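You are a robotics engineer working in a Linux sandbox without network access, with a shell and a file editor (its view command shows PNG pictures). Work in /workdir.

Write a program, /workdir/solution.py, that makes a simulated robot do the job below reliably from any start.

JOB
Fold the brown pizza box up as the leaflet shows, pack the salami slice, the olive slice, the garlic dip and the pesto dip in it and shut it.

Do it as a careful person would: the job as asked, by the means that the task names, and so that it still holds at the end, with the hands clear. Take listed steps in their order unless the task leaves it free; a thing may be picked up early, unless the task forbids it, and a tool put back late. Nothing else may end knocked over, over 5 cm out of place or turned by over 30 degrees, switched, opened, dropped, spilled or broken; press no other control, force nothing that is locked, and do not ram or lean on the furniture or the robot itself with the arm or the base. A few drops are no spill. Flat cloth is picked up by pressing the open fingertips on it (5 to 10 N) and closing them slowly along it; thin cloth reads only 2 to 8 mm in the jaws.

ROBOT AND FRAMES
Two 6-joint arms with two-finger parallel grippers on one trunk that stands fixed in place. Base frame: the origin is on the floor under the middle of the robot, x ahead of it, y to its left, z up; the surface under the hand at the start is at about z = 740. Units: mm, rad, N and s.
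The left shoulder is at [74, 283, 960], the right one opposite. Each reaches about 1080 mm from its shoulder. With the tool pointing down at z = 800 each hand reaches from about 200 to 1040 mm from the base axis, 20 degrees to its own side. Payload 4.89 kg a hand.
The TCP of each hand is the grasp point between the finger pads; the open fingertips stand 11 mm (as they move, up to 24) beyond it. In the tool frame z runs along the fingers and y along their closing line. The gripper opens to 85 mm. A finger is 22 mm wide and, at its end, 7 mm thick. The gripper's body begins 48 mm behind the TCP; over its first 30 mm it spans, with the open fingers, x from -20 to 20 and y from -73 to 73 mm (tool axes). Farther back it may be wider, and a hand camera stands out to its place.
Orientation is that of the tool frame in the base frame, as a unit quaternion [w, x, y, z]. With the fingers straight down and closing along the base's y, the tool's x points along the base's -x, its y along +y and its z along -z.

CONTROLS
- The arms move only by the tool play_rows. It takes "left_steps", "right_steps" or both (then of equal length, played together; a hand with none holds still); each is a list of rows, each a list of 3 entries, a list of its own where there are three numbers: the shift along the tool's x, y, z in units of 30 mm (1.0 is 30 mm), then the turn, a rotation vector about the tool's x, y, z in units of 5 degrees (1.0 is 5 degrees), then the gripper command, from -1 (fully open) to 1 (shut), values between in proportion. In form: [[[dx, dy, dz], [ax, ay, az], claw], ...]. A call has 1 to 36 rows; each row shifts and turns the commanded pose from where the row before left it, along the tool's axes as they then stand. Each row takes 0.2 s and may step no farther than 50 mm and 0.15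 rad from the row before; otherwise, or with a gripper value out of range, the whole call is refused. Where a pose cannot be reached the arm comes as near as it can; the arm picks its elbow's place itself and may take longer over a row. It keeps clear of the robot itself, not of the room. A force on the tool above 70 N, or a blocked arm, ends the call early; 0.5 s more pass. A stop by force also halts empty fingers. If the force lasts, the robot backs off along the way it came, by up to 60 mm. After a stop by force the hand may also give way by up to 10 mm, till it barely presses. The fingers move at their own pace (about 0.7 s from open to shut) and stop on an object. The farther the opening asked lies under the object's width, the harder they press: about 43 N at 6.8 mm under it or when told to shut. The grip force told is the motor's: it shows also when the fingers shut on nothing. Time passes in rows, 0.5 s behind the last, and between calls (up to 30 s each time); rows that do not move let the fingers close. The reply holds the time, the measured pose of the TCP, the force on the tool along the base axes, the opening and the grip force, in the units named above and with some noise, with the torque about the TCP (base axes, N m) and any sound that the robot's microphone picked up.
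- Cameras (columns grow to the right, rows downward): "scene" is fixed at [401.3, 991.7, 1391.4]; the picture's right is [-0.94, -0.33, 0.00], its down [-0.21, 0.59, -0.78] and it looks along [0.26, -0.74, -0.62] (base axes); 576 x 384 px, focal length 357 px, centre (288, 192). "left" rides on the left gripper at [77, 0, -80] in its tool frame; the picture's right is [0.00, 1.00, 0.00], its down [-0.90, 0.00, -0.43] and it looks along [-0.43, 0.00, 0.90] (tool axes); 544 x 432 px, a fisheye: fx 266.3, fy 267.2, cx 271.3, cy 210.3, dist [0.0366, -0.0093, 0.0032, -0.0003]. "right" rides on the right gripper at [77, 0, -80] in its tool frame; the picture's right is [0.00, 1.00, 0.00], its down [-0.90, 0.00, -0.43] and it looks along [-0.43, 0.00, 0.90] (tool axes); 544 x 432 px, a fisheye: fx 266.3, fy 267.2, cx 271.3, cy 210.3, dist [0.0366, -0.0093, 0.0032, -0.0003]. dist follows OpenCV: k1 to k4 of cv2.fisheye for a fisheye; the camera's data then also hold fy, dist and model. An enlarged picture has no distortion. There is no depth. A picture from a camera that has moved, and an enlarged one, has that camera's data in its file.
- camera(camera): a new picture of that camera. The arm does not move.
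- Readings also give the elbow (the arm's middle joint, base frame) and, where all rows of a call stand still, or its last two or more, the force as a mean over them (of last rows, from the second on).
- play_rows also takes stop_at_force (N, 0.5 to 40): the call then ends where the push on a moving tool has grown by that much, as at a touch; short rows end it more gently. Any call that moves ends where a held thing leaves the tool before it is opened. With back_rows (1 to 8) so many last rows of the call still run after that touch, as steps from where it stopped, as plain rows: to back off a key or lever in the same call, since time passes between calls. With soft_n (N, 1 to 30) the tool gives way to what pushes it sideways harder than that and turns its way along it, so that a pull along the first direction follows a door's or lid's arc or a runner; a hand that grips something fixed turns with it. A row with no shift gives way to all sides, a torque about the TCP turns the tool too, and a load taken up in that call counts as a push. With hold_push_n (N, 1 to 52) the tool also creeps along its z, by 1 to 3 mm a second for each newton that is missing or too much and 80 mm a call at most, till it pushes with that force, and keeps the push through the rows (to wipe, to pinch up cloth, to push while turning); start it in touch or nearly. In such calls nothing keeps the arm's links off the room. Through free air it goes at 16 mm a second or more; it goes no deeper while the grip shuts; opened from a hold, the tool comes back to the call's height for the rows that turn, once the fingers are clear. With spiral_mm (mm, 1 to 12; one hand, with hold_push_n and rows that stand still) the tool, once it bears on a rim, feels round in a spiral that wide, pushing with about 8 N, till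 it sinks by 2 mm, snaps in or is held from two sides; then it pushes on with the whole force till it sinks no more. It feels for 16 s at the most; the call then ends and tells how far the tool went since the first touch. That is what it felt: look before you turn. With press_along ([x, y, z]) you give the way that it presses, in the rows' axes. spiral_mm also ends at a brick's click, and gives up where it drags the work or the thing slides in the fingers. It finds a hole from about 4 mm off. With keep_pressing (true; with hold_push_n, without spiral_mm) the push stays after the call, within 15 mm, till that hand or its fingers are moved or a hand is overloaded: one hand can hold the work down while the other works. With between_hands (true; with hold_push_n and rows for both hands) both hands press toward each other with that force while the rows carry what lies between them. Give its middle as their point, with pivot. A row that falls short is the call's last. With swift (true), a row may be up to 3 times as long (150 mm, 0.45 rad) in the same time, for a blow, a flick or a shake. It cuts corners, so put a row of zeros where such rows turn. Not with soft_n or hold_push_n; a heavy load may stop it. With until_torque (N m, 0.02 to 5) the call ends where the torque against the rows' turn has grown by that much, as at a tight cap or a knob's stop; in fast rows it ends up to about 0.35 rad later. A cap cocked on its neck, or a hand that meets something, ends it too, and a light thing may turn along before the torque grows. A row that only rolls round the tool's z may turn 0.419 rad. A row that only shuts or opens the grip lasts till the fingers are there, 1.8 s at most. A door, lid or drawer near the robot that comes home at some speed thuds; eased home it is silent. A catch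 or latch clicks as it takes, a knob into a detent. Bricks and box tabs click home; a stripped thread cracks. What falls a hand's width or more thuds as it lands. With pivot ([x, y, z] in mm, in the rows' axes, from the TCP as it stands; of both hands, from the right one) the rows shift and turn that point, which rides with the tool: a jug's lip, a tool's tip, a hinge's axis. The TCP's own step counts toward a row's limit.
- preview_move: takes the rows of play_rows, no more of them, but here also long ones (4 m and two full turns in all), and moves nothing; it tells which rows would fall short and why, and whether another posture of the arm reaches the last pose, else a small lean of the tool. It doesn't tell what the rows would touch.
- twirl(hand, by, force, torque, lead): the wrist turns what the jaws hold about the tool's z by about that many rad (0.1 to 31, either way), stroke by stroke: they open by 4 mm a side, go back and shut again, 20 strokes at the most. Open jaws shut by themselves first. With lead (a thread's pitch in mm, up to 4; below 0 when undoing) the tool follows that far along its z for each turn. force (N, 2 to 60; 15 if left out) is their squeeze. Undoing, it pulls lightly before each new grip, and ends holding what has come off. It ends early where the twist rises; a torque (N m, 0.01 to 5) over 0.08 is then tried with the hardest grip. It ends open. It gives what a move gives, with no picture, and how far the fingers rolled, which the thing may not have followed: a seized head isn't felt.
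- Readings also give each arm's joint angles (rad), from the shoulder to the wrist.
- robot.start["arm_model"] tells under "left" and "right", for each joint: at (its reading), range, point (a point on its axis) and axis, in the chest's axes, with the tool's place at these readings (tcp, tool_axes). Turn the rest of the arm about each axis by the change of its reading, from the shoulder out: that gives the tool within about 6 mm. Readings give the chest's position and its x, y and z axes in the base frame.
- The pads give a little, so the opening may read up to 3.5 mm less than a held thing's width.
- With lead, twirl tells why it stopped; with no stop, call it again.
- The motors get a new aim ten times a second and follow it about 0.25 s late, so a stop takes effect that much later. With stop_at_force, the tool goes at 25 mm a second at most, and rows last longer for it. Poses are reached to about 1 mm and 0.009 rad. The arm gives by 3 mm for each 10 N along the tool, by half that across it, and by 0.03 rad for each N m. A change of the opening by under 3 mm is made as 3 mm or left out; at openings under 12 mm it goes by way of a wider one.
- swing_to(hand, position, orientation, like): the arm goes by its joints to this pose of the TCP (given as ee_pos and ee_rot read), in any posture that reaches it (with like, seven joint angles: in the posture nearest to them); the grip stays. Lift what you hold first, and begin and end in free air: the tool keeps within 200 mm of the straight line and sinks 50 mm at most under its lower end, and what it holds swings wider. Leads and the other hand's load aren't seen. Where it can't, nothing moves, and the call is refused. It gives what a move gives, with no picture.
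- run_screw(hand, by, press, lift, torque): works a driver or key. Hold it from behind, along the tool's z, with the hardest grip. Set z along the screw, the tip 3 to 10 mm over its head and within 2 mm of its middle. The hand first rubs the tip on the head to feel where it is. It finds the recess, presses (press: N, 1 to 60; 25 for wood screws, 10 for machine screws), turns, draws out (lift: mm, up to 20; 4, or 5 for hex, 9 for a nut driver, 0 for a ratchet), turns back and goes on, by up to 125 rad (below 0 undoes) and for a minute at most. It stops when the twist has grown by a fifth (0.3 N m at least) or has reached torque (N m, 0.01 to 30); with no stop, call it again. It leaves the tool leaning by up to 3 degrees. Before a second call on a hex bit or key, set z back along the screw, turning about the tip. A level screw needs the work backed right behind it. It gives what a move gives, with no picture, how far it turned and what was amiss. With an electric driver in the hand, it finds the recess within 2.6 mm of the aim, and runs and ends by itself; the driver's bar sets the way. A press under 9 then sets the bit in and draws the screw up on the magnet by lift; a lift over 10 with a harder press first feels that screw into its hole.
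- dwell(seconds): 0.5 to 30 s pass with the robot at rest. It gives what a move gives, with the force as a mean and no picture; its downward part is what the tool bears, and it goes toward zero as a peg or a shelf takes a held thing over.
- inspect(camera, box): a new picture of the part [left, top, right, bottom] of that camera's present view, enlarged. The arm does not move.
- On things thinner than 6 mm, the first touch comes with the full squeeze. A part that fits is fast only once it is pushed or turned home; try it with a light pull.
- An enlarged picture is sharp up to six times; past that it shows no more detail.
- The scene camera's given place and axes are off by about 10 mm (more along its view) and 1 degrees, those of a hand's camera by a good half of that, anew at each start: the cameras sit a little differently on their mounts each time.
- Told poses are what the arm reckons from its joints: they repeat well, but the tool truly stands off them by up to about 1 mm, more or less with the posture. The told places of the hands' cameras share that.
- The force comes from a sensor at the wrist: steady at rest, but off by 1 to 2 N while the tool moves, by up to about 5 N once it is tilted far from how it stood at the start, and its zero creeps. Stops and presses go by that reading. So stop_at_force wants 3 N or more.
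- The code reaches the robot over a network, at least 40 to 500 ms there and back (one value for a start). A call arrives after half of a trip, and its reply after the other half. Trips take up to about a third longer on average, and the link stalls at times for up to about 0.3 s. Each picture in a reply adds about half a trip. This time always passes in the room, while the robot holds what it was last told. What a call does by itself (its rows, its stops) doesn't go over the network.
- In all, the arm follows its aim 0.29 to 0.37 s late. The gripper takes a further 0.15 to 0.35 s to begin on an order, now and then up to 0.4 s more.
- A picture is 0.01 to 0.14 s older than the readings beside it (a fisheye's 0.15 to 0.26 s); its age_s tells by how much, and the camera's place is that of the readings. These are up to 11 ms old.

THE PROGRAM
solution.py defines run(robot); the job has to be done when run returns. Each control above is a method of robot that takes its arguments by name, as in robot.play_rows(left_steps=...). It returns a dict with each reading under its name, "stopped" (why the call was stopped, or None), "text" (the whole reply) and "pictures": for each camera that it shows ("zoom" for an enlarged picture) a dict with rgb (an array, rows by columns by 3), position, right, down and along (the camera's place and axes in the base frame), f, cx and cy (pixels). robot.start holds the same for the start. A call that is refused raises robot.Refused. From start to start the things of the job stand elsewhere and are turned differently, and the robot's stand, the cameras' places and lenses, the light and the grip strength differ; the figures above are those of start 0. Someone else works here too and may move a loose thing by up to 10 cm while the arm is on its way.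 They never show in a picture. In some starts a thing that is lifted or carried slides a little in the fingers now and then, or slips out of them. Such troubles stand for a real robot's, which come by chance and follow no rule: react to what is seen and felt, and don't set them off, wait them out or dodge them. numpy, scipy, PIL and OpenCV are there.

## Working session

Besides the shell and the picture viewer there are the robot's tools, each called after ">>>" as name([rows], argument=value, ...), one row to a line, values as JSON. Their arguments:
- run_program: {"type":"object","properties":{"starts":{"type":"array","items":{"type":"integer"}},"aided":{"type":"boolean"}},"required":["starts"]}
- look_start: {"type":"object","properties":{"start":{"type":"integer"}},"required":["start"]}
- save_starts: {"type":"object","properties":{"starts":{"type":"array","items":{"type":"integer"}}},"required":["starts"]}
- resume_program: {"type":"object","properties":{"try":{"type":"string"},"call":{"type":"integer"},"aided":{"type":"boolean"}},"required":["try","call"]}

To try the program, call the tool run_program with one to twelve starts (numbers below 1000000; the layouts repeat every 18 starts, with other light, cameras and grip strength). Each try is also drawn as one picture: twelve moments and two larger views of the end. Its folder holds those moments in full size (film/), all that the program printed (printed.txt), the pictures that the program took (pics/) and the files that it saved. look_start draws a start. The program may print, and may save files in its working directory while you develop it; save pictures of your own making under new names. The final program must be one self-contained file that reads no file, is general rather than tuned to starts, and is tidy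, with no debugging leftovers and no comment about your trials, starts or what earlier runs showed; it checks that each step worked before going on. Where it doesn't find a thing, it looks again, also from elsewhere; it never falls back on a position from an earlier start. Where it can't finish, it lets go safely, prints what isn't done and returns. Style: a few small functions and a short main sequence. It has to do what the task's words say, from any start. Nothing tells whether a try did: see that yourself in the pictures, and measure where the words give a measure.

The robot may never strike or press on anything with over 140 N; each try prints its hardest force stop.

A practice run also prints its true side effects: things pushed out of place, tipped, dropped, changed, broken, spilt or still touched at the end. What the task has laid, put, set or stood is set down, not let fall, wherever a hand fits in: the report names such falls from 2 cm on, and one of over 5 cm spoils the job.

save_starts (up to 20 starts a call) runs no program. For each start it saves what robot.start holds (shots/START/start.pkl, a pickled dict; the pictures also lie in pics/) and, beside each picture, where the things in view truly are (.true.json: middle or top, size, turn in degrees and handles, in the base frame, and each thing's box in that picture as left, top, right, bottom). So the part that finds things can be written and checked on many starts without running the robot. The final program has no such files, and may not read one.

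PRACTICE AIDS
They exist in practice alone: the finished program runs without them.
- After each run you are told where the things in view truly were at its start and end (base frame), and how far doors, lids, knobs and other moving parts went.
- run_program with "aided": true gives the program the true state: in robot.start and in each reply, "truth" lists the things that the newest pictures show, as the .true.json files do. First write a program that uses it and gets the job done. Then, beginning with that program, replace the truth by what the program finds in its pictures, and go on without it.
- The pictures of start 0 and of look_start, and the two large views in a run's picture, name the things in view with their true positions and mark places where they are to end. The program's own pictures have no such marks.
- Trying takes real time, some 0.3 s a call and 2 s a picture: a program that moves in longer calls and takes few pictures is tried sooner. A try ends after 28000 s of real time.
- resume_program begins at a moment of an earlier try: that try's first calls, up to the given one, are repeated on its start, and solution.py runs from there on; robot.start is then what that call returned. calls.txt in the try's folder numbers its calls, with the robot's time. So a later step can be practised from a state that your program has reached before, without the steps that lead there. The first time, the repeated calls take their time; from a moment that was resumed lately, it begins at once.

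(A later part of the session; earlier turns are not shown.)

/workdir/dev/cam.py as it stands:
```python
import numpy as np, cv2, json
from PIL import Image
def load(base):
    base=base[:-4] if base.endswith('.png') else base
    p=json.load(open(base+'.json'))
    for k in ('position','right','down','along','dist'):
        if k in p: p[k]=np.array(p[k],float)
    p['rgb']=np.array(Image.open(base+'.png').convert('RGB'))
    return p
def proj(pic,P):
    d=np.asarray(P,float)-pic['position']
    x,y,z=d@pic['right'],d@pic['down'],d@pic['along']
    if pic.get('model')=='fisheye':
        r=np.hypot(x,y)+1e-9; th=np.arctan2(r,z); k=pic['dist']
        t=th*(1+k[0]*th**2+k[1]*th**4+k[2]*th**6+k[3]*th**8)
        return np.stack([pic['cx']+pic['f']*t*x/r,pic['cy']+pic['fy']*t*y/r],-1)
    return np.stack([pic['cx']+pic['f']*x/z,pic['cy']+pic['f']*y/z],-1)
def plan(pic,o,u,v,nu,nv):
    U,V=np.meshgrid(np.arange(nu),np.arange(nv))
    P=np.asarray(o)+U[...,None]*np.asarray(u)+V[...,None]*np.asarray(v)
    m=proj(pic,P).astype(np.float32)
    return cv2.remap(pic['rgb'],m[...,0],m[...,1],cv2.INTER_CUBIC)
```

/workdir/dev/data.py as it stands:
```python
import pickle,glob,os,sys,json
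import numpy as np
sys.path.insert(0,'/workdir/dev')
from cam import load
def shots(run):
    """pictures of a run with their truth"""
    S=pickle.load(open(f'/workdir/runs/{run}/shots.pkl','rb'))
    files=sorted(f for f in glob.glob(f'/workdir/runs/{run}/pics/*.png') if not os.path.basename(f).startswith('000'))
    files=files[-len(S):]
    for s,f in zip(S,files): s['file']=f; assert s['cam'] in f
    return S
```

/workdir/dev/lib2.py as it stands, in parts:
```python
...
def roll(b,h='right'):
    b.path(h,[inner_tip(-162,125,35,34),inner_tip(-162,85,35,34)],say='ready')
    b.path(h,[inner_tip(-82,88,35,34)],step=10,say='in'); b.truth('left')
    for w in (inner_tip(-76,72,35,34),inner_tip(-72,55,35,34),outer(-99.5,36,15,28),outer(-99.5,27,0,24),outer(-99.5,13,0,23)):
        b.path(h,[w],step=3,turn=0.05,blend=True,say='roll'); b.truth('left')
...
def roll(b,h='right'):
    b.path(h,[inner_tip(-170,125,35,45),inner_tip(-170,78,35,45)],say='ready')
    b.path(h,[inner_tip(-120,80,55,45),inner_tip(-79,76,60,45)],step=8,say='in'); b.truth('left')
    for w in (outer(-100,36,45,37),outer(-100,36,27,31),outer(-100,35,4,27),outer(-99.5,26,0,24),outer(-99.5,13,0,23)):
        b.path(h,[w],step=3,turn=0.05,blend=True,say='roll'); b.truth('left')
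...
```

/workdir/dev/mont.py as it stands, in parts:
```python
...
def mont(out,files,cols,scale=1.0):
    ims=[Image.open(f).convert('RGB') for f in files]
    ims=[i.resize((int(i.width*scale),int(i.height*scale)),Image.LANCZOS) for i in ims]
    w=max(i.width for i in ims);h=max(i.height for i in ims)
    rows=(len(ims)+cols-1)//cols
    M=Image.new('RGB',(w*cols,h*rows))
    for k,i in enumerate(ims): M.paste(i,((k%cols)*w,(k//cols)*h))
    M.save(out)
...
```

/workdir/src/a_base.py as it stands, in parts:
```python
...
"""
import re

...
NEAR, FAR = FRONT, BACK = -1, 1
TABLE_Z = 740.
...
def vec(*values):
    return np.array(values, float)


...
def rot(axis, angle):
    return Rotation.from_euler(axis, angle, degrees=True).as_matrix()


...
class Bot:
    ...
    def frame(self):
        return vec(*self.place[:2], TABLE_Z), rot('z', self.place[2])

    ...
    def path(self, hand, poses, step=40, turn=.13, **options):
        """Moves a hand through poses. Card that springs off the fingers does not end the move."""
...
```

View /workdir/dev/m.png

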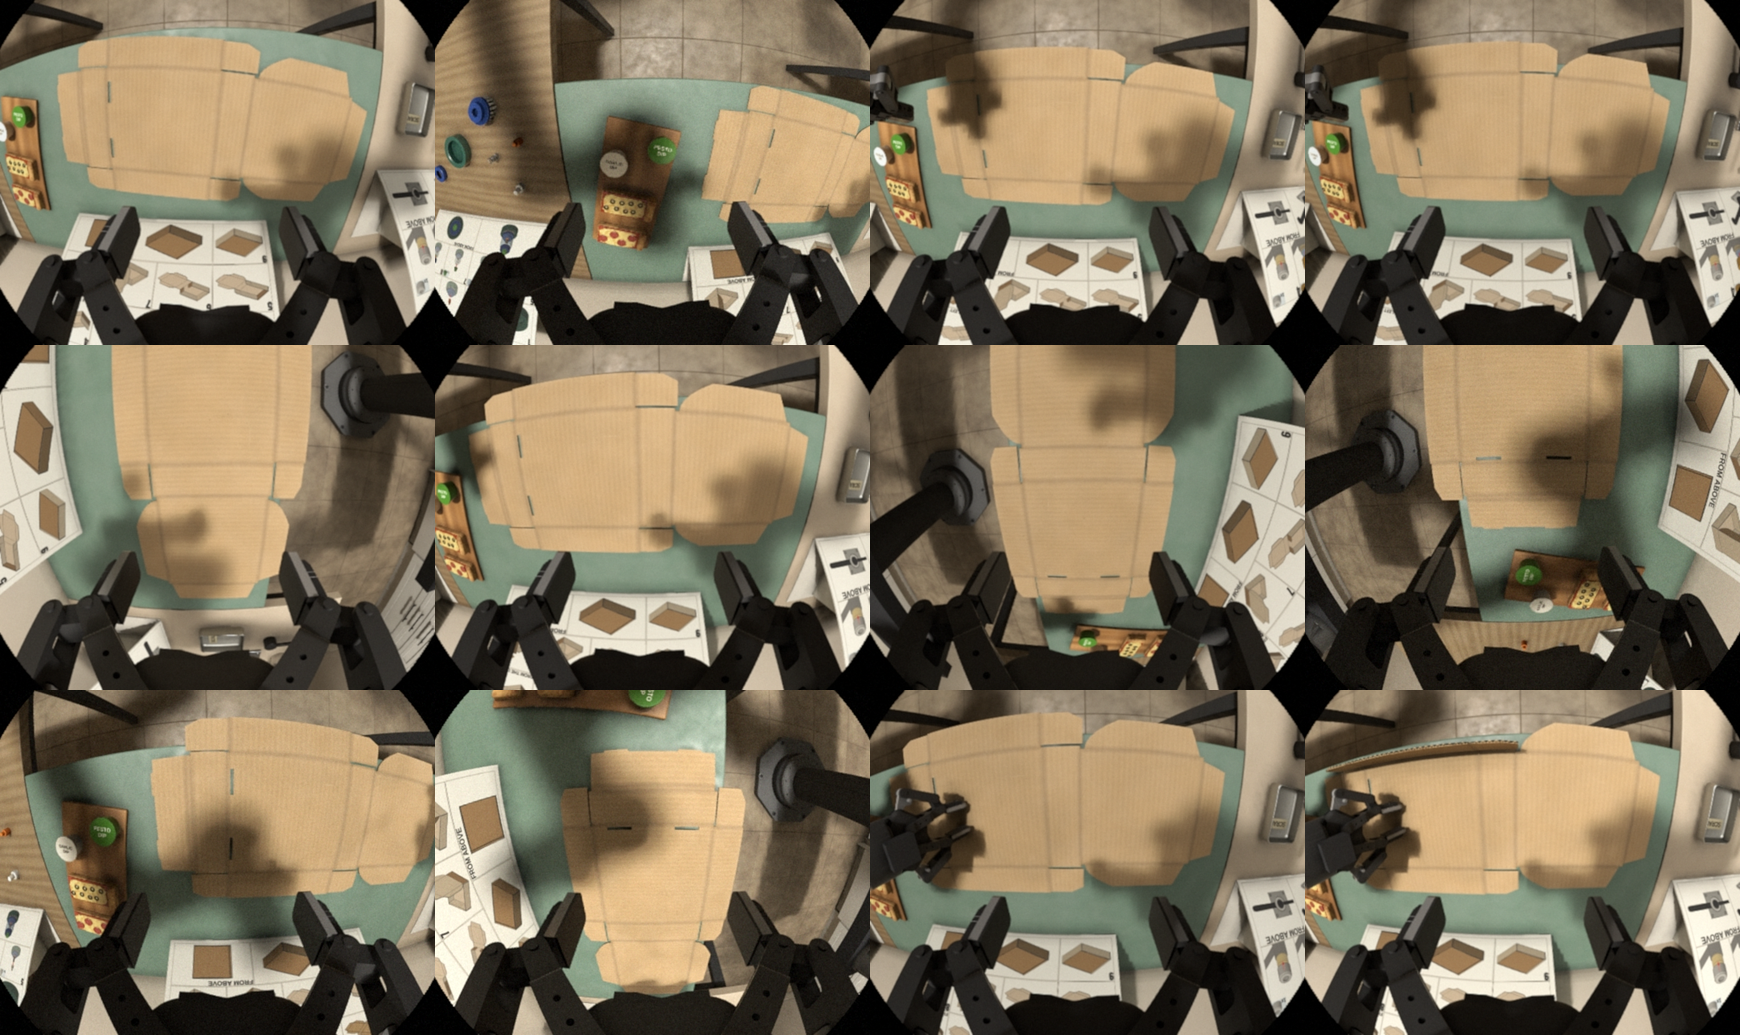

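View /workdir/dev/m2.png

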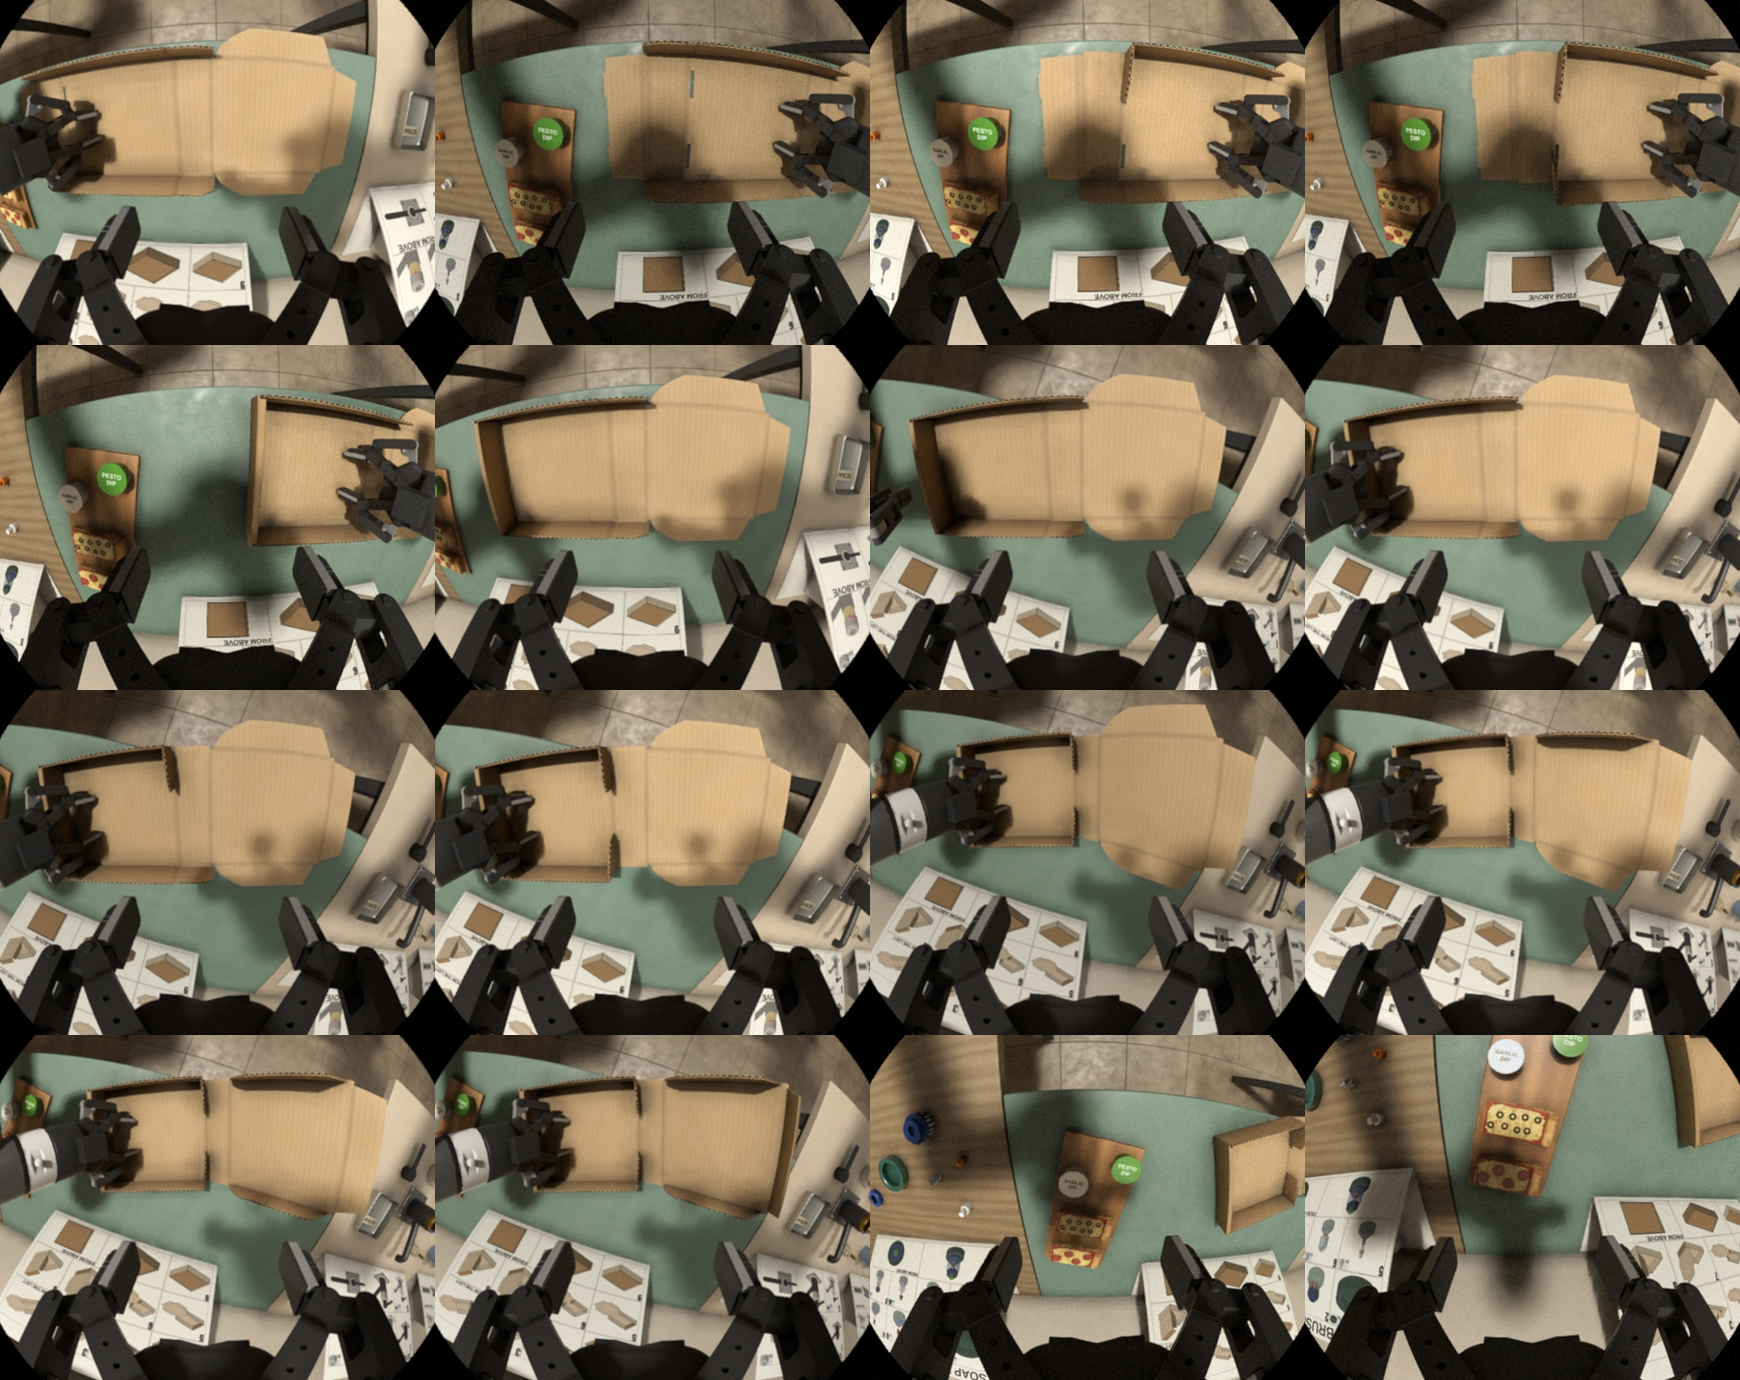

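```bash
cd /workdir; cat runs/048_start5/pics/$(ls runs/048_start5/pics | grep json | sed -n 8p); echo; python - <<'E'
import sys; sys.path.insert(0,'dev')
from data import *
S=shots('048_start5')
for k,t in S[4]['truth'].items(): print(k,{a:b for a,b in t.items() if a not in('name','box')})
E
```

```text
{"position": [758.0, 172.2, 1041.5], "right": [-0.9998, 0.0198, 0.0034], "down": [0.0194, 0.9035, 0.4281], "along": [0.0054, 0.4281, -0.9037], "f": 266.3, "cx": 271.3, "cy": 210.3, "fy": 267.2, "dist": [0.0366, -0.0093, 0.0032, -0.0003], "model": "fisheye", "age_s": 0.221}
 {'centre': [757.0, 139.0, 742.0], 'size': [183.0, 193.0, 3.0], 'yaw': -1.0, 'tilt': 0, 'foot_top_z': [740.0, 743.0]}
salami slice {'centre': [952.0, -218.0, 760.0], 'size': [100.0, 50.0, 21.0], 'yaw': 77.0, 'tilt': 0, 'foot_top_z': [750.0, 771.0]}
inside {'top': [757.0, 141.0, 743.0], 'size': [156.0, 156.0], 'yaw': -1.0}
olive slice {'centre': [873.0, -199.0, 760.0], 'size': [100.0, 50.0, 21.0], 'yaw': 77.0, 'tilt': 0, 'foot_top_z': [750.0, 771.0]}
garlic dip {'centre': [784.0, -215.0, 763.0], 'size': [44.0, 44.0, 27.0], 'yaw': 77.0, 'tilt': 0, 'foot_top_z': [750.0, 777.0]}
pesto dip {'centre': [760.0, -138.0, 763.0], 'size': [44.0, 44.0, 27.0], 'yaw': 77.0, 'tilt': 0, 'foot_top_z': [750.0, 777.0]}
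back wall {'centre': [759.0, 261.0, 742.0], 'moves': 'turns', 'axis': [1.0, -0.02, 0.0], 'pivot': [759.0, 236.0, 742.0], 'now': -0.0, 'shut_open': [90.0, 0.0]}
inner wall {'centre': [754.0, -39.0, 742.0], 'handles': [[754.0, -56.0, 742.0]], 'moves': 'turns', 'axis': [-1.0, 0.02, 0.0], 'pivot': [755.0, -14.0, 742.0], 'now': -0.0, 'shut_open': [90.0, 0.0]}
wall top {'centre': [755.0, -11.0, 742.0], 'moves': 'turns', 'axis': [-1.0, 0.02, 0.0], 'pivot': [755.0, -8.0, 741.0], 'now': 0.3, 'shut_open': [90.0, 0.0]}
left front ear {'centre': [639.0, 18.0, 742.0], 'handles': [[649.0, -4.0, 742.0]], 'moves': 'turns', 'axis': [-1.0, 0.02, 0.0], 'pivot': [639.0, 48.0, 742.0], 'now': 0.0, 'shut_open': [90.0, 0.0]}
front wall {'centre': [755.0, 17.0, 742.0], 'moves': 'turns', 'axis': [-1.0, 0.02, 0.0], 'pivot': [756.0, 42.0, 742.0], 'now': -0.0, 'shut_open': [90.0, 0.0]}
left back ear {'centre': [643.0, 262.0, 742.0], 'handles': [[653.0, 283.0, 742.0]], 'moves': 'turns', 'axis': [1.0, -0.02, 0.0], 'pivot': [642.0, 234.0, 742.0], 'now': 0.0, 'shut_open': [90.0, 0.0]}
right back ear {'centre': [876.0, 258.0, 742.0], 'handles': [[872.0, 280.0, 742.0]], 'moves': 'turns', 'axis': [1.0, -0.02, 0.0], 'pivot': [876.0, 230.0, 742.0], 'now': 0.0, 'shut_open': [90.0, 0.0]}
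lid {'centre': [761.0, 377.0, 741.0], 'moves': 'turns', 'axis': [1.0, -0.02, 0.0], 'pivot': [760.0, 286.0, 741.0], 'now': 0.0, 'shut_open': [90.0, 0.0]}
left side {'centre': [641.0, 141.0, 742.0], 'moves': 'turns', 'axis': [0.02, 1.0, 0.0], 'pivot': [666.0, 141.0, 742.0], 'now': 0.0, 'shut_open': [90.0, 0.0]}
right side {'centre': [874.0, 137.0, 742.0], 'moves': 'turns', 'axis': [-0.02, -1.0, 0.0], 'pivot': [849.0, 138.0, 742.0], 'now': 0.0, 'shut_open': [90.0, 0.0]}
```

```bash
cd /workdir; cat > src/b_model.py <<'E'

# ---------------------------------------------------------------- the box

SIDE = {NEAR: 'near', FAR: 'far'}
END = {FRONT: 'front', BACK: 'back'}
Panel = namedtuple('Panel', 'parent hinge out outline')


def panel(parent, hinge, out, corners):
    """A panel of the flat blank: a point of its crease, the way out from that, and its outline."""
    ring = vec(*corners, corners[0])
    outline = np.vstack([np.linspace(a, b, int(np.linalg.norm(b - a) / 4) + 1, endpoint=False)
                         for a, b in zip(ring, ring[1:])])
    return Panel(parent, vec(*hinge, 1.5), vec(*out, 0), outline)


def mirrored(*corners):
    return [*corners, *((-x, y) for x, y in corners[::-1])]


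def box_panels():
    panels = {
        'base': panel(None, (0, 0), (0, 1), mirrored((91.5, -96.5), (91.5, 96.5))),
        'front wall': panel('base', (0, -96.5), (0, -1), mirrored((91.5, -96.5), (91.5, -146.5))),
        'wall top': panel('front wall', (0, -146.5), (0, -1), mirrored((88, -146.5), (88, -153.5))),
        'inner wall': panel('wall top', (0, -153.5), (0, -1), mirrored((88, -153.5), (88, -200.5))),
        'back wall': panel('base', (0, 96.5), (0, 1), mirrored((91.5, 96.5), (91.5, 146.5))),
        'lid': panel('back wall', (0, 146.5), (0, 1), mirrored((87, 146.5), (87, 329.5))),
        'flap': panel('lid', (0, 329.5), (0, 1), mirrored((82, 329.5), (70, 370)))}
    for side, name in SIDE.items():
        def add(part, parent, hinge, out, *corners):
            panels[f'{name} {part}'] = panel(parent, hinge, out, [(side * x, y) for x, y in corners])

        add('tab', 'inner wall', (0, -200.5), (0, -1), (33, -200.5), (66, -200.5), (66, -203.5), (33, -203.5))
        add('side', 'base', (side * 91.5, 0), (side, 0), (91.5, -93.5), (139.5, -93.5), (139.5, 93), (91.5, 93))
        add('front ear', f'{name} side', (0, -93.5), (0, -1),
            (93, -93.5), (137.5, -93.5), (137.5, -134), (127.5, -152.5), (93, -152.5))
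        add('back ear', f'{name} side', (0, 93), (0, 1),
            (93, 93), (137.5, 93), (137.5, 133), (127.5, 151), (93, 151))
        add('wing', 'lid', (side * 87, 0), (side, 0),
            (87, 153), (97, 157), (107, 166), (117, 181), (127.5, 198), (127.5, 306), (87, 322))
    return panels


PANELS = box_panels()


def panel_frames(place, folds):
    """For each panel the turn and the shift that take a point of the flat blank into the base frame."""
    frames = {None: (rot('z', place[2]), vec(*place[:2], TABLE_Z))}
    for name, part in PANELS.items():
        turn = Rotation.from_rotvec(np.cross(part.out, [0, 0, folds.get(name, 0)]), degrees=True).as_matrix()
        axes, origin = frames[part.parent]
        frames[name] = axes @ turn, origin + axes @ (part.hinge - turn @ part.hinge)
    return frames


def placed(frame, points):
    return points @ frame[0].T + frame[1]


def faces(outline):
    """An outline on the under and on the upper face of the card."""
    return np.stack([np.column_stack([outline, np.full(len(outline), z)]) for z in (0., 3.)])


# ---------------------------------------------------------------- seeing the box

def project(picture, points, mount=None):
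    """The pixels of points in a hand's picture; mount is the camera's shift and turn from its told place."""
    mount = picture['mount'] if mount is None else mount
    told = np.column_stack([picture[axis] for axis in ('right', 'down', 'along')])
    turn = Rotation.from_rotvec(mount[3:], degrees=True).as_matrix()
    x, y, z = np.moveaxis(((points - picture['position']) @ told - mount[:3]) @ turn, -1, 0)
    radius = np.hypot(x, y) + 1e-9
    angle = np.arctan2(radius, z)
    scale = angle * np.polyval([*picture['dist'][::-1], 1], np.minimum(angle, 1.6) ** 2) / radius
    return np.stack([picture['cx'] + picture['f'] * x * scale, picture['cy'] + picture['fy'] * y * scale], -1)


def sample(image, pixels):
    pixels = pixels.astype(np.float32)
    return cv2.remap(np.float32(image), pixels[..., 0], pixels[..., 1], cv2.INTER_LINEAR)


def silhouette(picture, frames):
    """The points on the box's outline in a picture: their panels, flat places, pixels and outward normals."""
    mask = np.zeros(np.multiply(picture['rgb'].shape[:2], 3), np.uint8)
    found = []
    for name, part in PANELS.items():
        points = faces(part.outline)
        pixels = project(picture, placed(frames[name], points))
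        fine = np.int32((pixels * 3 + 1) * 16)
        for ring in fine:
            cv2.fillPoly(mask, [ring], 1, shift=4)
        for quad in np.stack([*fine, *np.roll(fine, 1, 1)[::-1]], 1):
            cv2.fillConvexPoly(mask, quad, 1, shift=4)
        along = np.roll(pixels, 1, 1) - np.roll(pixels, -1, 1)
        normals = along[..., ::-1] * [1, -1] / (np.linalg.norm(along, axis=-1, keepdims=True) + 1e-9)
        for sign in 1, -1:
            found.append((np.full(points[..., 0].size, name, object), points.reshape(-1, 3),
                          pixels.reshape(-1, 2), sign * normals.reshape(-1, 2)))
    names, points, pixels, normals = map(np.concatenate, zip(*found))
    covered = sample(mask, (pixels[:, None] + normals[:, None] * vec(-2, .8, 3, 6)[:, None]) * 3 + 1) > .5
    keep = covered[:, 0] & ~covered[:, 1:].any(1)
    return names[keep], points[keep], pixels[keep], normals[keep]


def card_edges(picture, pixels, normals, reach):
    """How far along each normal the warm colour of the card ends, and whether it does so clearly."""
    steps = np.arange(-reach - 3, reach + 3.1, .5)
    rgb = sample(cv2.GaussianBlur(np.float32(picture['rgb']), (0, 0), .7),
                 pixels[:, None] + normals[:, None] * steps[:, None])
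    warmth = rgb @ vec(2, -1, -1)
    fall = warmth[:, :-4] - warmth[:, 4:]
    peak = fall[:, 4:-4].argmax(1) + 4
    each = np.arange(len(peak))
    a, b, c = (fall[each, peak + k] for k in (-1, 0, 1))
    offset = steps[peak + 2] + .25 * (a - c) / np.minimum(a - 2 * b + c, -1e-6)
    inner, outer = rgb[each, peak - 3], rgb[each, peak + 7]
    share = warmth[each, peak - 3] / (inner.sum(1) + 30)
    clear = (b >= np.maximum(a, c)) & (b > .03 * inner.sum(1)) & (share > .1) & (outer.max(1) > .25 * inner.max(1))
    return offset, clear


def fit_box(pictures, place, folds, loose=(), calibrate=False, reaches=(10, 5, 3, 2)):
    """Fits the box's place, the loose folds and maybe the camera's mount to the outline in pictures."""
    first = np.r_[place, [folds.get(name, 0) for name in loose], pictures[0]['mount'] if calibrate else []]
    spread = np.r_[20, 20, 8, np.full(len(loose), 4), [5, 5, 5, .5, .5, .5] if calibrate else []]

    def unpack(values):
        return values[:3], {**folds, **dict(zip(loose, values[3:]))}, values[-6:] if calibrate else None

    def misses(values, edges):
        place, folds, mount = unpack(values)
        frames = panel_frames(place, folds)
        result = [(values - first) / spread]
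        for picture, names, points, goals, normals in edges:
            world = np.zeros_like(points)
            for name in set(names):
                world[names == name] = placed(frames[name], points[names == name])
            result.append(((project(picture, world, mount) - goals) * normals).sum(1))
        return np.concatenate(result)

    values = first
    for reach in reaches:
        place, folds_now, mount = unpack(values)
        edges, total = [], 0
        for picture in pictures:
            picture = {**picture, 'mount': picture['mount'] if mount is None else mount}
            names, points, pixels, normals = silhouette(picture, panel_frames(place, folds_now))
            offset, clear = card_edges(picture, pixels, normals, reach)
            goals = pixels + normals * offset[:, None]
            edges.append((picture, names[clear], points[clear], goals[clear], normals[clear]))
            total += len(names)
        fit = least_squares(misses, values, args=(edges,), loss='cauchy', f_scale=reach / 5, x_scale=spread, max_nfev=12)
        values = fit.x
    res = fit.fun[len(values):]
    return (*unpack(values), (np.abs(res) < 1).sum(), total, res, edges)
E
sed -i 's/^import re$/import re\nfrom collections import namedtuple/' src/a_base.py
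cat > dev/V.py <<'E'
import sys,glob,time; sys.path.insert(0,'/workdir/dev')
from data import *; from mont import mont
from cam import load as _load
for f in ('a_base','b_model','b_see'):
    if os.path.exists(f'/workdir/src/{f}.py'): exec(compile(open(f'/workdir/src/{f}.py').read(),f,'exec'))
RUNS=[os.path.basename(r) for p in ('045','048') for r in sorted(glob.glob(f'/workdir/runs/{p}_*'))]
def pic(s,mount=None):
    p=_load(s['file'] if isinstance(s,dict) else s); p['mount']=np.zeros(6) if mount is None else mount; return p
TN={'left side':'near side','right side':'far side','left front ear':'near front ear','right front ear':'far front ear','left back ear':'near back ear','right back ear':'far back ear','front wall':'front wall','wall top':'wall top','inner wall':'inner wall','back wall':'back wall','lid':'lid','left lid wing':'near wing','right lid wing':'far wing','lid flap':'flap'}
def tfolds(T): return {TN[k]:t['now'] for k,t in T.items() if k in TN}
def tplace(Ts):
    if isinstance(Ts,dict): Ts=[Ts]
    A=[];P=[]
    for T in Ts:
        M={'':(0,0),'front wall':(0,-96.5),'back wall':(0,96.5),'left side':(-91.5,-0.25),'right side':(91.5,-0.25)}
        if abs(T.get('back wall',{'now':9})['now'])<3: M['lid']=(0,146.5); M['lid flap']=(0,329.5)
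        if abs(T.get('front wall',{'now':9})['now'])<3: M['wall top']=(0,-146.5); M['inner wall']=(0,-153.5)
        for k in M:
            if k in T: A.append(M[k]); P.append(T[k].get('pivot',T[k].get('centre'))[:2])
    A=np.array(A,float);P=np.array(P,float)
    if len(A)<3: return None
    a=(A-A.mean(0))@[1,1j]; p=(P-P.mean(0))@[1,1j]; yaw=np.degrees(np.angle((p*a.conj()).sum()))
    return vec(*(P.mean(0)-rot('z',yaw)[:2,:2]@A.mean(0)),yaw)
def draw(p,place,folds,edges=None,k=2):
    im=cv2.resize(p['rgb'],None,fx=k,fy=k,interpolation=cv2.INTER_CUBIC)
    n,pt,px,nr=silhouette(p,panel_frames(place,folds))
    for q in px: cv2.circle(im,tuple(np.int32((q*k+(k-1)/2)*16)),12,(0,0,255),-1,shift=4)
    if edges is not None:
        for q in edges[3]: cv2.circle(im,tuple(np.int32((q*k+(k-1)/2)*16)),12,(255,0,0),-1,shift=4)
    return im
def save(ims,cols,out='dev/m.png'):
    from PIL import Image
    h=max(i.shape[0] for i in ims); w=max(i.shape[1] for i in ims); M=np.zeros((h*((len(ims)+cols-1)//cols),w*cols,3),np.uint8)
    for k,i in enumerate(ims): M[k//cols*h:k//cols*h+i.shape[0],k%cols*w:k%cols*w+i.shape[1]]=np.clip(i if i.ndim==3 else i[...,None],0,255)
    Image.fromarray(M).save(out)
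np.set_printoptions(precision=2,suppress=True,linewidth=170)
E
cat > dev/v1.py <<'E'
exec(open('dev/V.py').read())
import pickle
out={}
for r in RUNS:
    S=shots(r)
    for h in HANDS:
        c=[s for s in S if s['tag'].startswith('cal') and s['cam']==h]
        if not c: continue
        tp=tplace([s['truth'] for s in S if s['tag'].startswith('cal')])
        t=time.time()
        pl,f,m,n,tot,res,edges=fit_box([pic(s) for s in c],tp+[3,-3,1],{},calibrate=True,reaches=(16,8,4,3,2))
        print(r,h,pl-tp,m,n,tot,'rms %.2f'%np.sqrt(np.mean(res[abs(res)<1]**2)),'%.1fs'%(time.time()-t))
        out[r,h]=pl,m
pickle.dump(out,open('dev/mounts.pkl','wb'))
E
python dev/v1.py
```

```text
045_start0 left [1.48 0.32 0.41] [-1.05 -2.82 -4.52 -0.07 -0.16 -0.06] 919 1332 rms 0.48 1.4s
045_start0 right [ 0.53 -0.65  0.41] [ 8.66 -0.05  4.41 -0.09 -0.32 -0.03] 976 1323 rms 0.42 1.4s
045_start1 left [-0.95 -1.06 -0.29] [ 3.7   0.19 12.22 -0.86  0.53  0.09] 1066 1269 rms 0.41 1.5s
045_start1 right [-0.18  0.84  0.07] [ 0.85 -5.59  2.25 -0.4  -0.32 -0.06] 1013 1323 rms 0.39 1.0s
045_start10 left [-0.22 -0.27  0.07] [ 3.58  5.04  4.53 -0.67  0.46 -0.01] 896 1290 rms 0.40 1.1s
045_start10 right [-0.28  0.55  0.83] [-6.29 -2.86  4.4  -0.31  1.27  0.02] 1000 1330 rms 0.38 1.0s
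045_start14 left [ 0.11 -0.6   0.08] [-1.06 -4.16 13.53 -0.73 -0.03  0.  ] 1067 1278 rms 0.42 1.3s
045_start14 right [-0.52 -0.22 -0.16] [ 5.91 -0.11 14.93 -0.11 -0.31 -0.08] 956 1256 rms 0.37 1.0s
045_start15 left [ 1.16 -0.92  0.55] [-4.04 -1.32 -4.68 -0.4   0.59  0.07] 1059 1324 rms 0.41 1.4s
045_start15 right [ 0.73  0.02 -0.35] [-1.02 -1.27 11.92 -0.67 -0.43  0.01] 1005 1254 rms 0.40 1.5s
045_start17 left [ 0.85 -1.36  0.32] [-4.7  -2.99 -1.12 -0.54 -0.12 -0.05] 1007 1325 rms 0.41 1.1s
045_start17 right [ 1.6  -0.24 -0.34] [-2.14 -0.86 -5.82 -0.51 -0.38  0.03] 890 1356 rms 0.38 1.3s
045_start3 left [-0.18 -0.97 -0.27] [-1.13 -1.57 -0.54 -0.07  0.35  0.11] 1097 1326 rms 0.40 1.2s
045_start3 right [ 0.73 -0.71 -0.39] [ 1.24 -4.4   1.74 -0.83 -0.1  -0.07] 1036 1325 rms 0.42 1.0s
045_start8 left [ 1.52 -1.13  0.62] [ 0.44 -3.83  4.98 -0.45  0.05  0.02] 1079 1306 rms 0.44 1.5s
045_start8 right [0.62 0.66 0.25] [ 0.39 -3.98 -0.46 -0.38  0.23  0.09] 945 1352 rms 0.43 1.2s
048_start11 left [-0.91 -1.34 -0.43] [ 3.77  1.61  9.69 -0.34  0.43  0.01] 1080 1285 rms 0.44 1.7s
048_start11 right [-1.49  0.18  0.73] [-2.43  4.1   3.38 -0.11  0.94  0.04] 957 1293 rms 0.44 1.4s
048_start13 left [ 0.19 -1.49  0.27] [ 3.48 -0.65  7.51 -0.42 -0.09 -0.08] 1069 1290 rms 0.42 1.4s
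048_start13 right [-0.53 -0.08 -0.15] [ 1.24 -2.3  10.04 -0.5  -0.29 -0.09] 971 1247 rms 0.40 1.1s
048_start16 left [0.93 0.08 0.1 ] [-0.86 -4.36  0.68 -0.59  0.67 -0.  ] 1043 1321 rms 0.39 1.1s
048_start16 right [ 1.   -0.4  -0.27] [-1.51 -3.45  1.94 -0.61 -0.02  0.05] 1020 1336 rms 0.37 1.3s
048_start18 left [ 0.34 -1.13 -0.32] [ 4.38 -5.99  2.49  0.39 -0.17 -0.02] 954 1330 rms 0.38 1.5s
048_start18 right [-0.19 -0.47  0.21] [ 4.4  -2.94  2.13 -0.54  0.51  0.03] 1003 1311 rms 0.37 1.1s
048_start2 left [ 1.06 -1.34  0.53] [ 0.14 -7.88  3.96 -0.26  0.4   0.05] 1121 1315 rms 0.40 1.4s
048_start2 right [ 1.26 -1.06 -0.82] [-7.77 -3.09  1.36 -0.25 -0.78 -0.03] 1003 1298 rms 0.36 1.2s
048_start28 left [ 0.12 -0.77 -0.39] [-0.65 -2.35  8.33 -0.09 -0.26 -0.05] 781 1295 rms 0.45 1.5s
048_start28 right [-0.85 -1.78  0.74] [ 0.86 -2.29  4.7  -0.37 -0.67 -0.01] 943 1295 rms 0.43 1.2s
048_start35 left [ 0.06 -1.21  0.08] [ 4.11 -1.72  8.02 -0.01  0.28  0.01] 931 1300 rms 0.38 0.9s
048_start35 right [ 1.43 -0.02 -0.69] [ 2.49 -7.87  0.71 -0.89 -0.88 -0.01] 951 1313 rms 0.40 1.0s
048_start4 left [ 0.2  -1.14  0.3 ] [-0.23  3.06 -2.5  -0.46  0.56  0.05] 1084 1307 rms 0.42 1.0s
048_start4 right [ 0.96  0.18 -0.23] [-1.3  -9.14 -0.46 -0.3  -0.09 -0.02] 1027 1351 rms 0.38 1.4s
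048_start5 left [ 0.99 -0.92  0.15] [ 3.7  -2.2  -0.7  -0.54  0.5   0.01] 1118 1317 rms 0.41 1.4s
048_start5 right [-1.14 -1.2   0.28] [-2.85  0.78  1.32 -0.03  0.3   0.01] 1011 1326 rms 0.42 1.2s
048_start7 left [-0.4 -1.7  0.1] [ 1.13 -0.99  7.13  1.   -0.06 -0.08] 1078 1297 rms 0.40 1.4s
048_start7 right [ 1.06 -0.99 -0.82] [ -1.22  -7.74 -10.77  -0.6   -0.85   0.01] 1020 1391 rms 0.40 1.2s
048_start9 left [-1.39 -1.18 -0.37] [-6.05 -4.65  4.02 -0.6  -0.12 -0.02] 1068 1309 rms 0.41 1.2s
048_start9 right [-1.41 -1.3   0.66] [-1.02 -6.45 -1.44 -0.6   0.69  0.01] 1008 1337 rms 0.41 1.2s
```

```bash
cd /workdir; cat > dev/v2.py <<'E'
exec(open('dev/V.py').read())
import pickle
M=pickle.load(open('dev/mounts.pkl','rb'))
k=3
Y,X=np.meshgrid(np.arange(-215,385,1/k),np.arange(-150,150,1/k))
P=np.stack([X,Y,np.full(X.shape,3.)],-1)
acc=np.zeros(X.shape+(3,));W=np.zeros(X.shape)
for (r,h),(pl,m) in M.items():
    for s in shots(r):
        if s['tag'].startswith('cal') and s['cam']==h:
            p=pic(s,m); w=placed(panel_frames(pl,{})[None],P); im=sample(p['rgb'],project(p,w))
            d=np.linalg.norm(w-p['position'],axis=-1); wt=(im.max(-1)>60)*(280/d)**14
            acc+=im*wt[...,None]; W+=wt
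im=(acc/(W[...,None]+1e-9)).clip(0,255).astype(np.uint8)
np.save('dev/avg.npy',im)
o=im.copy()
for n,part in PANELS.items():
    for x,y in part.outline: cv2.circle(o,(int((y+215)*k*16),int((x+150)*k*16)),14,(0,0,255),-1,shift=4)
save([o],1)
E
python dev/v2.py
```

```text
(no output)
```

View /workdir/dev/m.png

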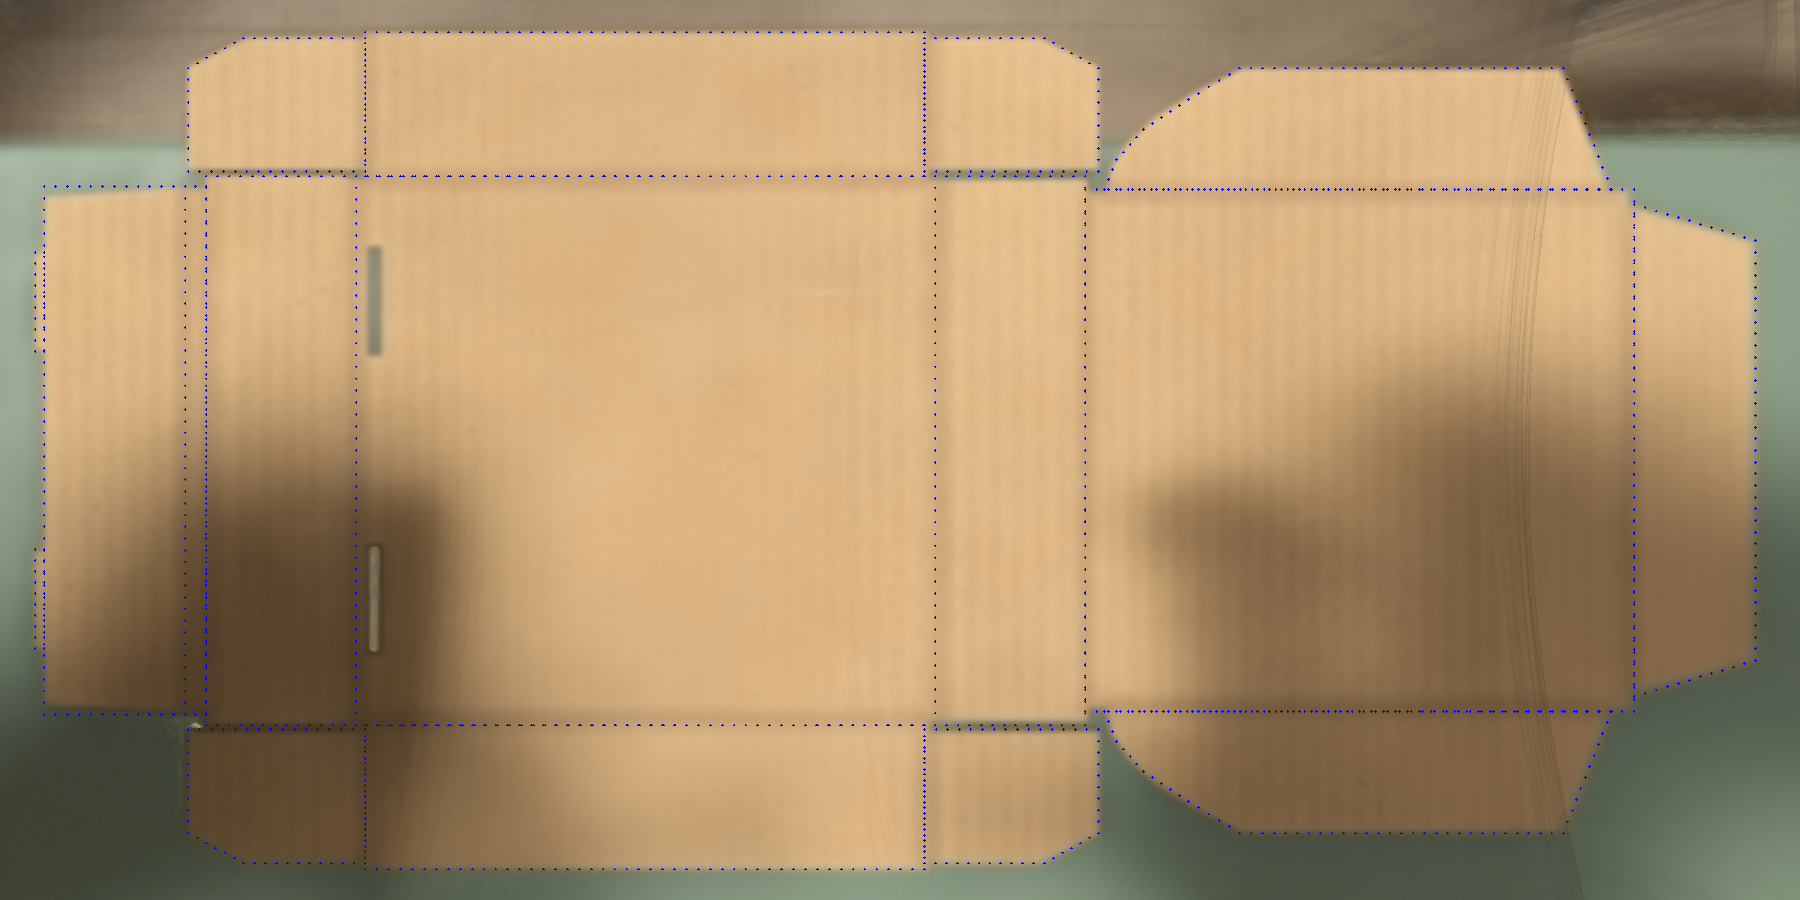

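```bash
cd /workdir; cat > dev/v3.py <<'E'
exec(open('dev/V.py').read())
im=np.load('dev/avg.npy').astype(float); k=3
w=im@[2,-1,-1]
def ex(y,x0):  # edge in X at given y near |x0|, both sides
    r=[]
    for s in (-1,1):
        xs=x0+np.arange(-4,4.01,.1); px=np.stack([np.full((5,len(xs)),(y+215)*k)+np.arange(-2,3)[:,None],np.tile((s*xs+150)*k,(5,1))],-1)
        v=sample(w,px).mean(0); g=-np.gradient(cv2.GaussianBlur(v[None],(0,0),3)[0]); g=np.clip(g-g.max()*.4,0,None); r.append((g*xs).sum()/g.sum())
    return np.array(r)
def ey(x,y0,sg):
    r=[]
    for s in (-1,1):
        ys=y0+sg*np.arange(-4,4.01,.1); px=np.stack([np.tile((ys+215)*k,(5,1)),np.full((5,len(ys)),(s*x+150)*k)+np.arange(-2,3)[:,None]],-1)
        v=sample(w,px).mean(0); g=-np.gradient(cv2.GaussianBlur(v[None],(0,0),3)[0]); g=np.clip(g-g.max()*.4,0,None); r.append((g*ys).sum()/g.sum())
    return np.array(r)
for y,x in [(-197,85),(-180,86),(-160,87),(-120,90),(-148,130),(-140,134),(-125,137),(-100,137),(-80,139),(0,139),(80,139),(100,137),(125,137),(138,135),(147,130),(120,90),(150,87),(157,97),(160,101),(166,107),(174,113),(181,117),(190,123),(205,127),(250,127),(300,127),(310,118),(316,102),(326,87),(335,81),(350,76),(366,71)]: print('y',y,'x',ex(y,x))
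for x,y,s in [(10,-200.5,-1),(75,-200.5,-1),(50,-203.5,-1),(110,-152.5,-1),(110,151,1),(0,370,1),(50,370,1),(92,154,-1),(92,320,1),(105,315,1),(122,308,1)]: print('x',x,'y',ey(x,y,s))
o=cv2.resize(im[:330,:480],None,fx=2,fy=2,interpolation=cv2.INTER_CUBIC); o2=cv2.resize(im[:330,850:1330],None,fx=2,fy=2,interpolation=cv2.INTER_CUBIC)
save([o,o2],2)
E
python dev/v3.py
```

```text
y -197 x [84.89 84.99]
y -180 x [85.96 86.18]
y -160 x [87.1  87.39]
y -120 x [90.81 89.9 ]
y -148 x [130.   130.28]
y -140 x [133.96 134.16]
y -125 x [137.52 137.77]
y -100 x [137.47 137.64]
y -80 x [139.33 139.55]
y 0 x [139.34 139.58]
y 80 x [139.34 139.65]
y 100 x [137.51 137.77]
y 125 x [137.71 137.88]
y 138 x [134.28 134.64]
y 147 x [129.9  130.13]
y 120 x [89.87 89.67]
y 150 x [86.73 86.54]
y 157 x [97.18 97.24]
y 160 x [100.51 101.43]
y 166 x [107.41 107.34]
y 174 x [113.56 113.55]
y 181 x [118.16 118.04]
y 190 x [122.93 122.86]
y 205 x [127.36 127.35]
y 250 x [127.16 127.2 ]
y 300 x [127.2  127.15]
y 310 x [116.82 117.96]
y 316 x [ 99.73 101.86]
y 326 x [87.01 86.89]
y 335 x [79.45 79.78]
y 350 x [75.26 75.55]
y 366 x [70.72 71.32]
x 10 y [-200.29 -200.3 ]
x 75 y [-200.32 -200.3 ]
x 50 y [-203.32 -203.22]
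x 110 y [-152.62 -153.11]
x 110 y [151.18 151.32]
x 0 y [369.57 369.57]
x 50 y [369.5  369.66]
x 92 y [154.58 154.82]
x 92 y [319.15 319.65]
x 105 y [314.53 314.64]
x 122 y [307.48 308.05]
```

```bash
cd /workdir; cat > dev/v0.py <<'E'
import sys; sys.path.insert(0,'dev')
from data import *; from mont import mont
S=shots('048_start5')
mont('dev/m.png',[s['file'] for s in S[28:34]+S[40:46]+S[50:54]],4,0.8)
E
python dev/v0.py; grep -h edge runs/04[58]_*/log.txt | tr '\n' ';'; for r in runs/04[58]_*; do grep -A1 'T cal0' $r/log.txt | sed -n 2p; done | tr '\n' ';'
```

```text
2 edge 500 limit 20.631361369375476;2 edge 650 limit -98.78785902834764;2 edge 500 limit -70.52284594984474;2 edge 550 limit -119.87869961839938;2 edge 650 limit -189.51003786391016;2 edge 500 limit -133.5327197097261;2 edge 550 limit -74.82009416834265;2 edge 600 limit -59.31102908958739;4 edge 600 limit -102.46341463414636;4 edge 550 limit -100.56007995354443;4 edge 550 limit 26.24736714839323;4 edge 500 limit 20.631361369375476;4 edge 600 limit -146.32665492619293;4 edge 500 limit -70.52284594984474;4 edge 500 limit -133.5327197097261;4 edge 550 limit -14.703721066354206;4 edge 650 limit -104.40376407326602;4 edge 550 limit -116.55304248270551;4 edge 600 limit -88.81538935994831;4 edge 650 limit -118.37547074353768;23    at (607.2 260.9 0.6);23    at (756.1 139.4 0.0);23    at (607.2 170.3 0.0);16    at (659.4 136.8 0.3);23    at (756.6 138.6 0.3);30    at (606.5 140.6 -0.4);23    at (656.9 163.4 -0.0);30    at (706.4 179.6 -0.3);32    at (707.8 139.9 0.6);32    at (655.6 141.8 -0.3);25    at (656.6 264.8 0.3);25    at (607.5 260.9 0.5);25    at (707.6 138.8 -0.9);25    at (606.4 169.3 0.2);32    at (606.4 140.6 -0.3);25    at (656.7 222.7 -0.4);25    at (757.4 139.4 -0.9);25    at (706.4 149.8 -0.3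);32    at (756.3 139.5 -0.3);
```

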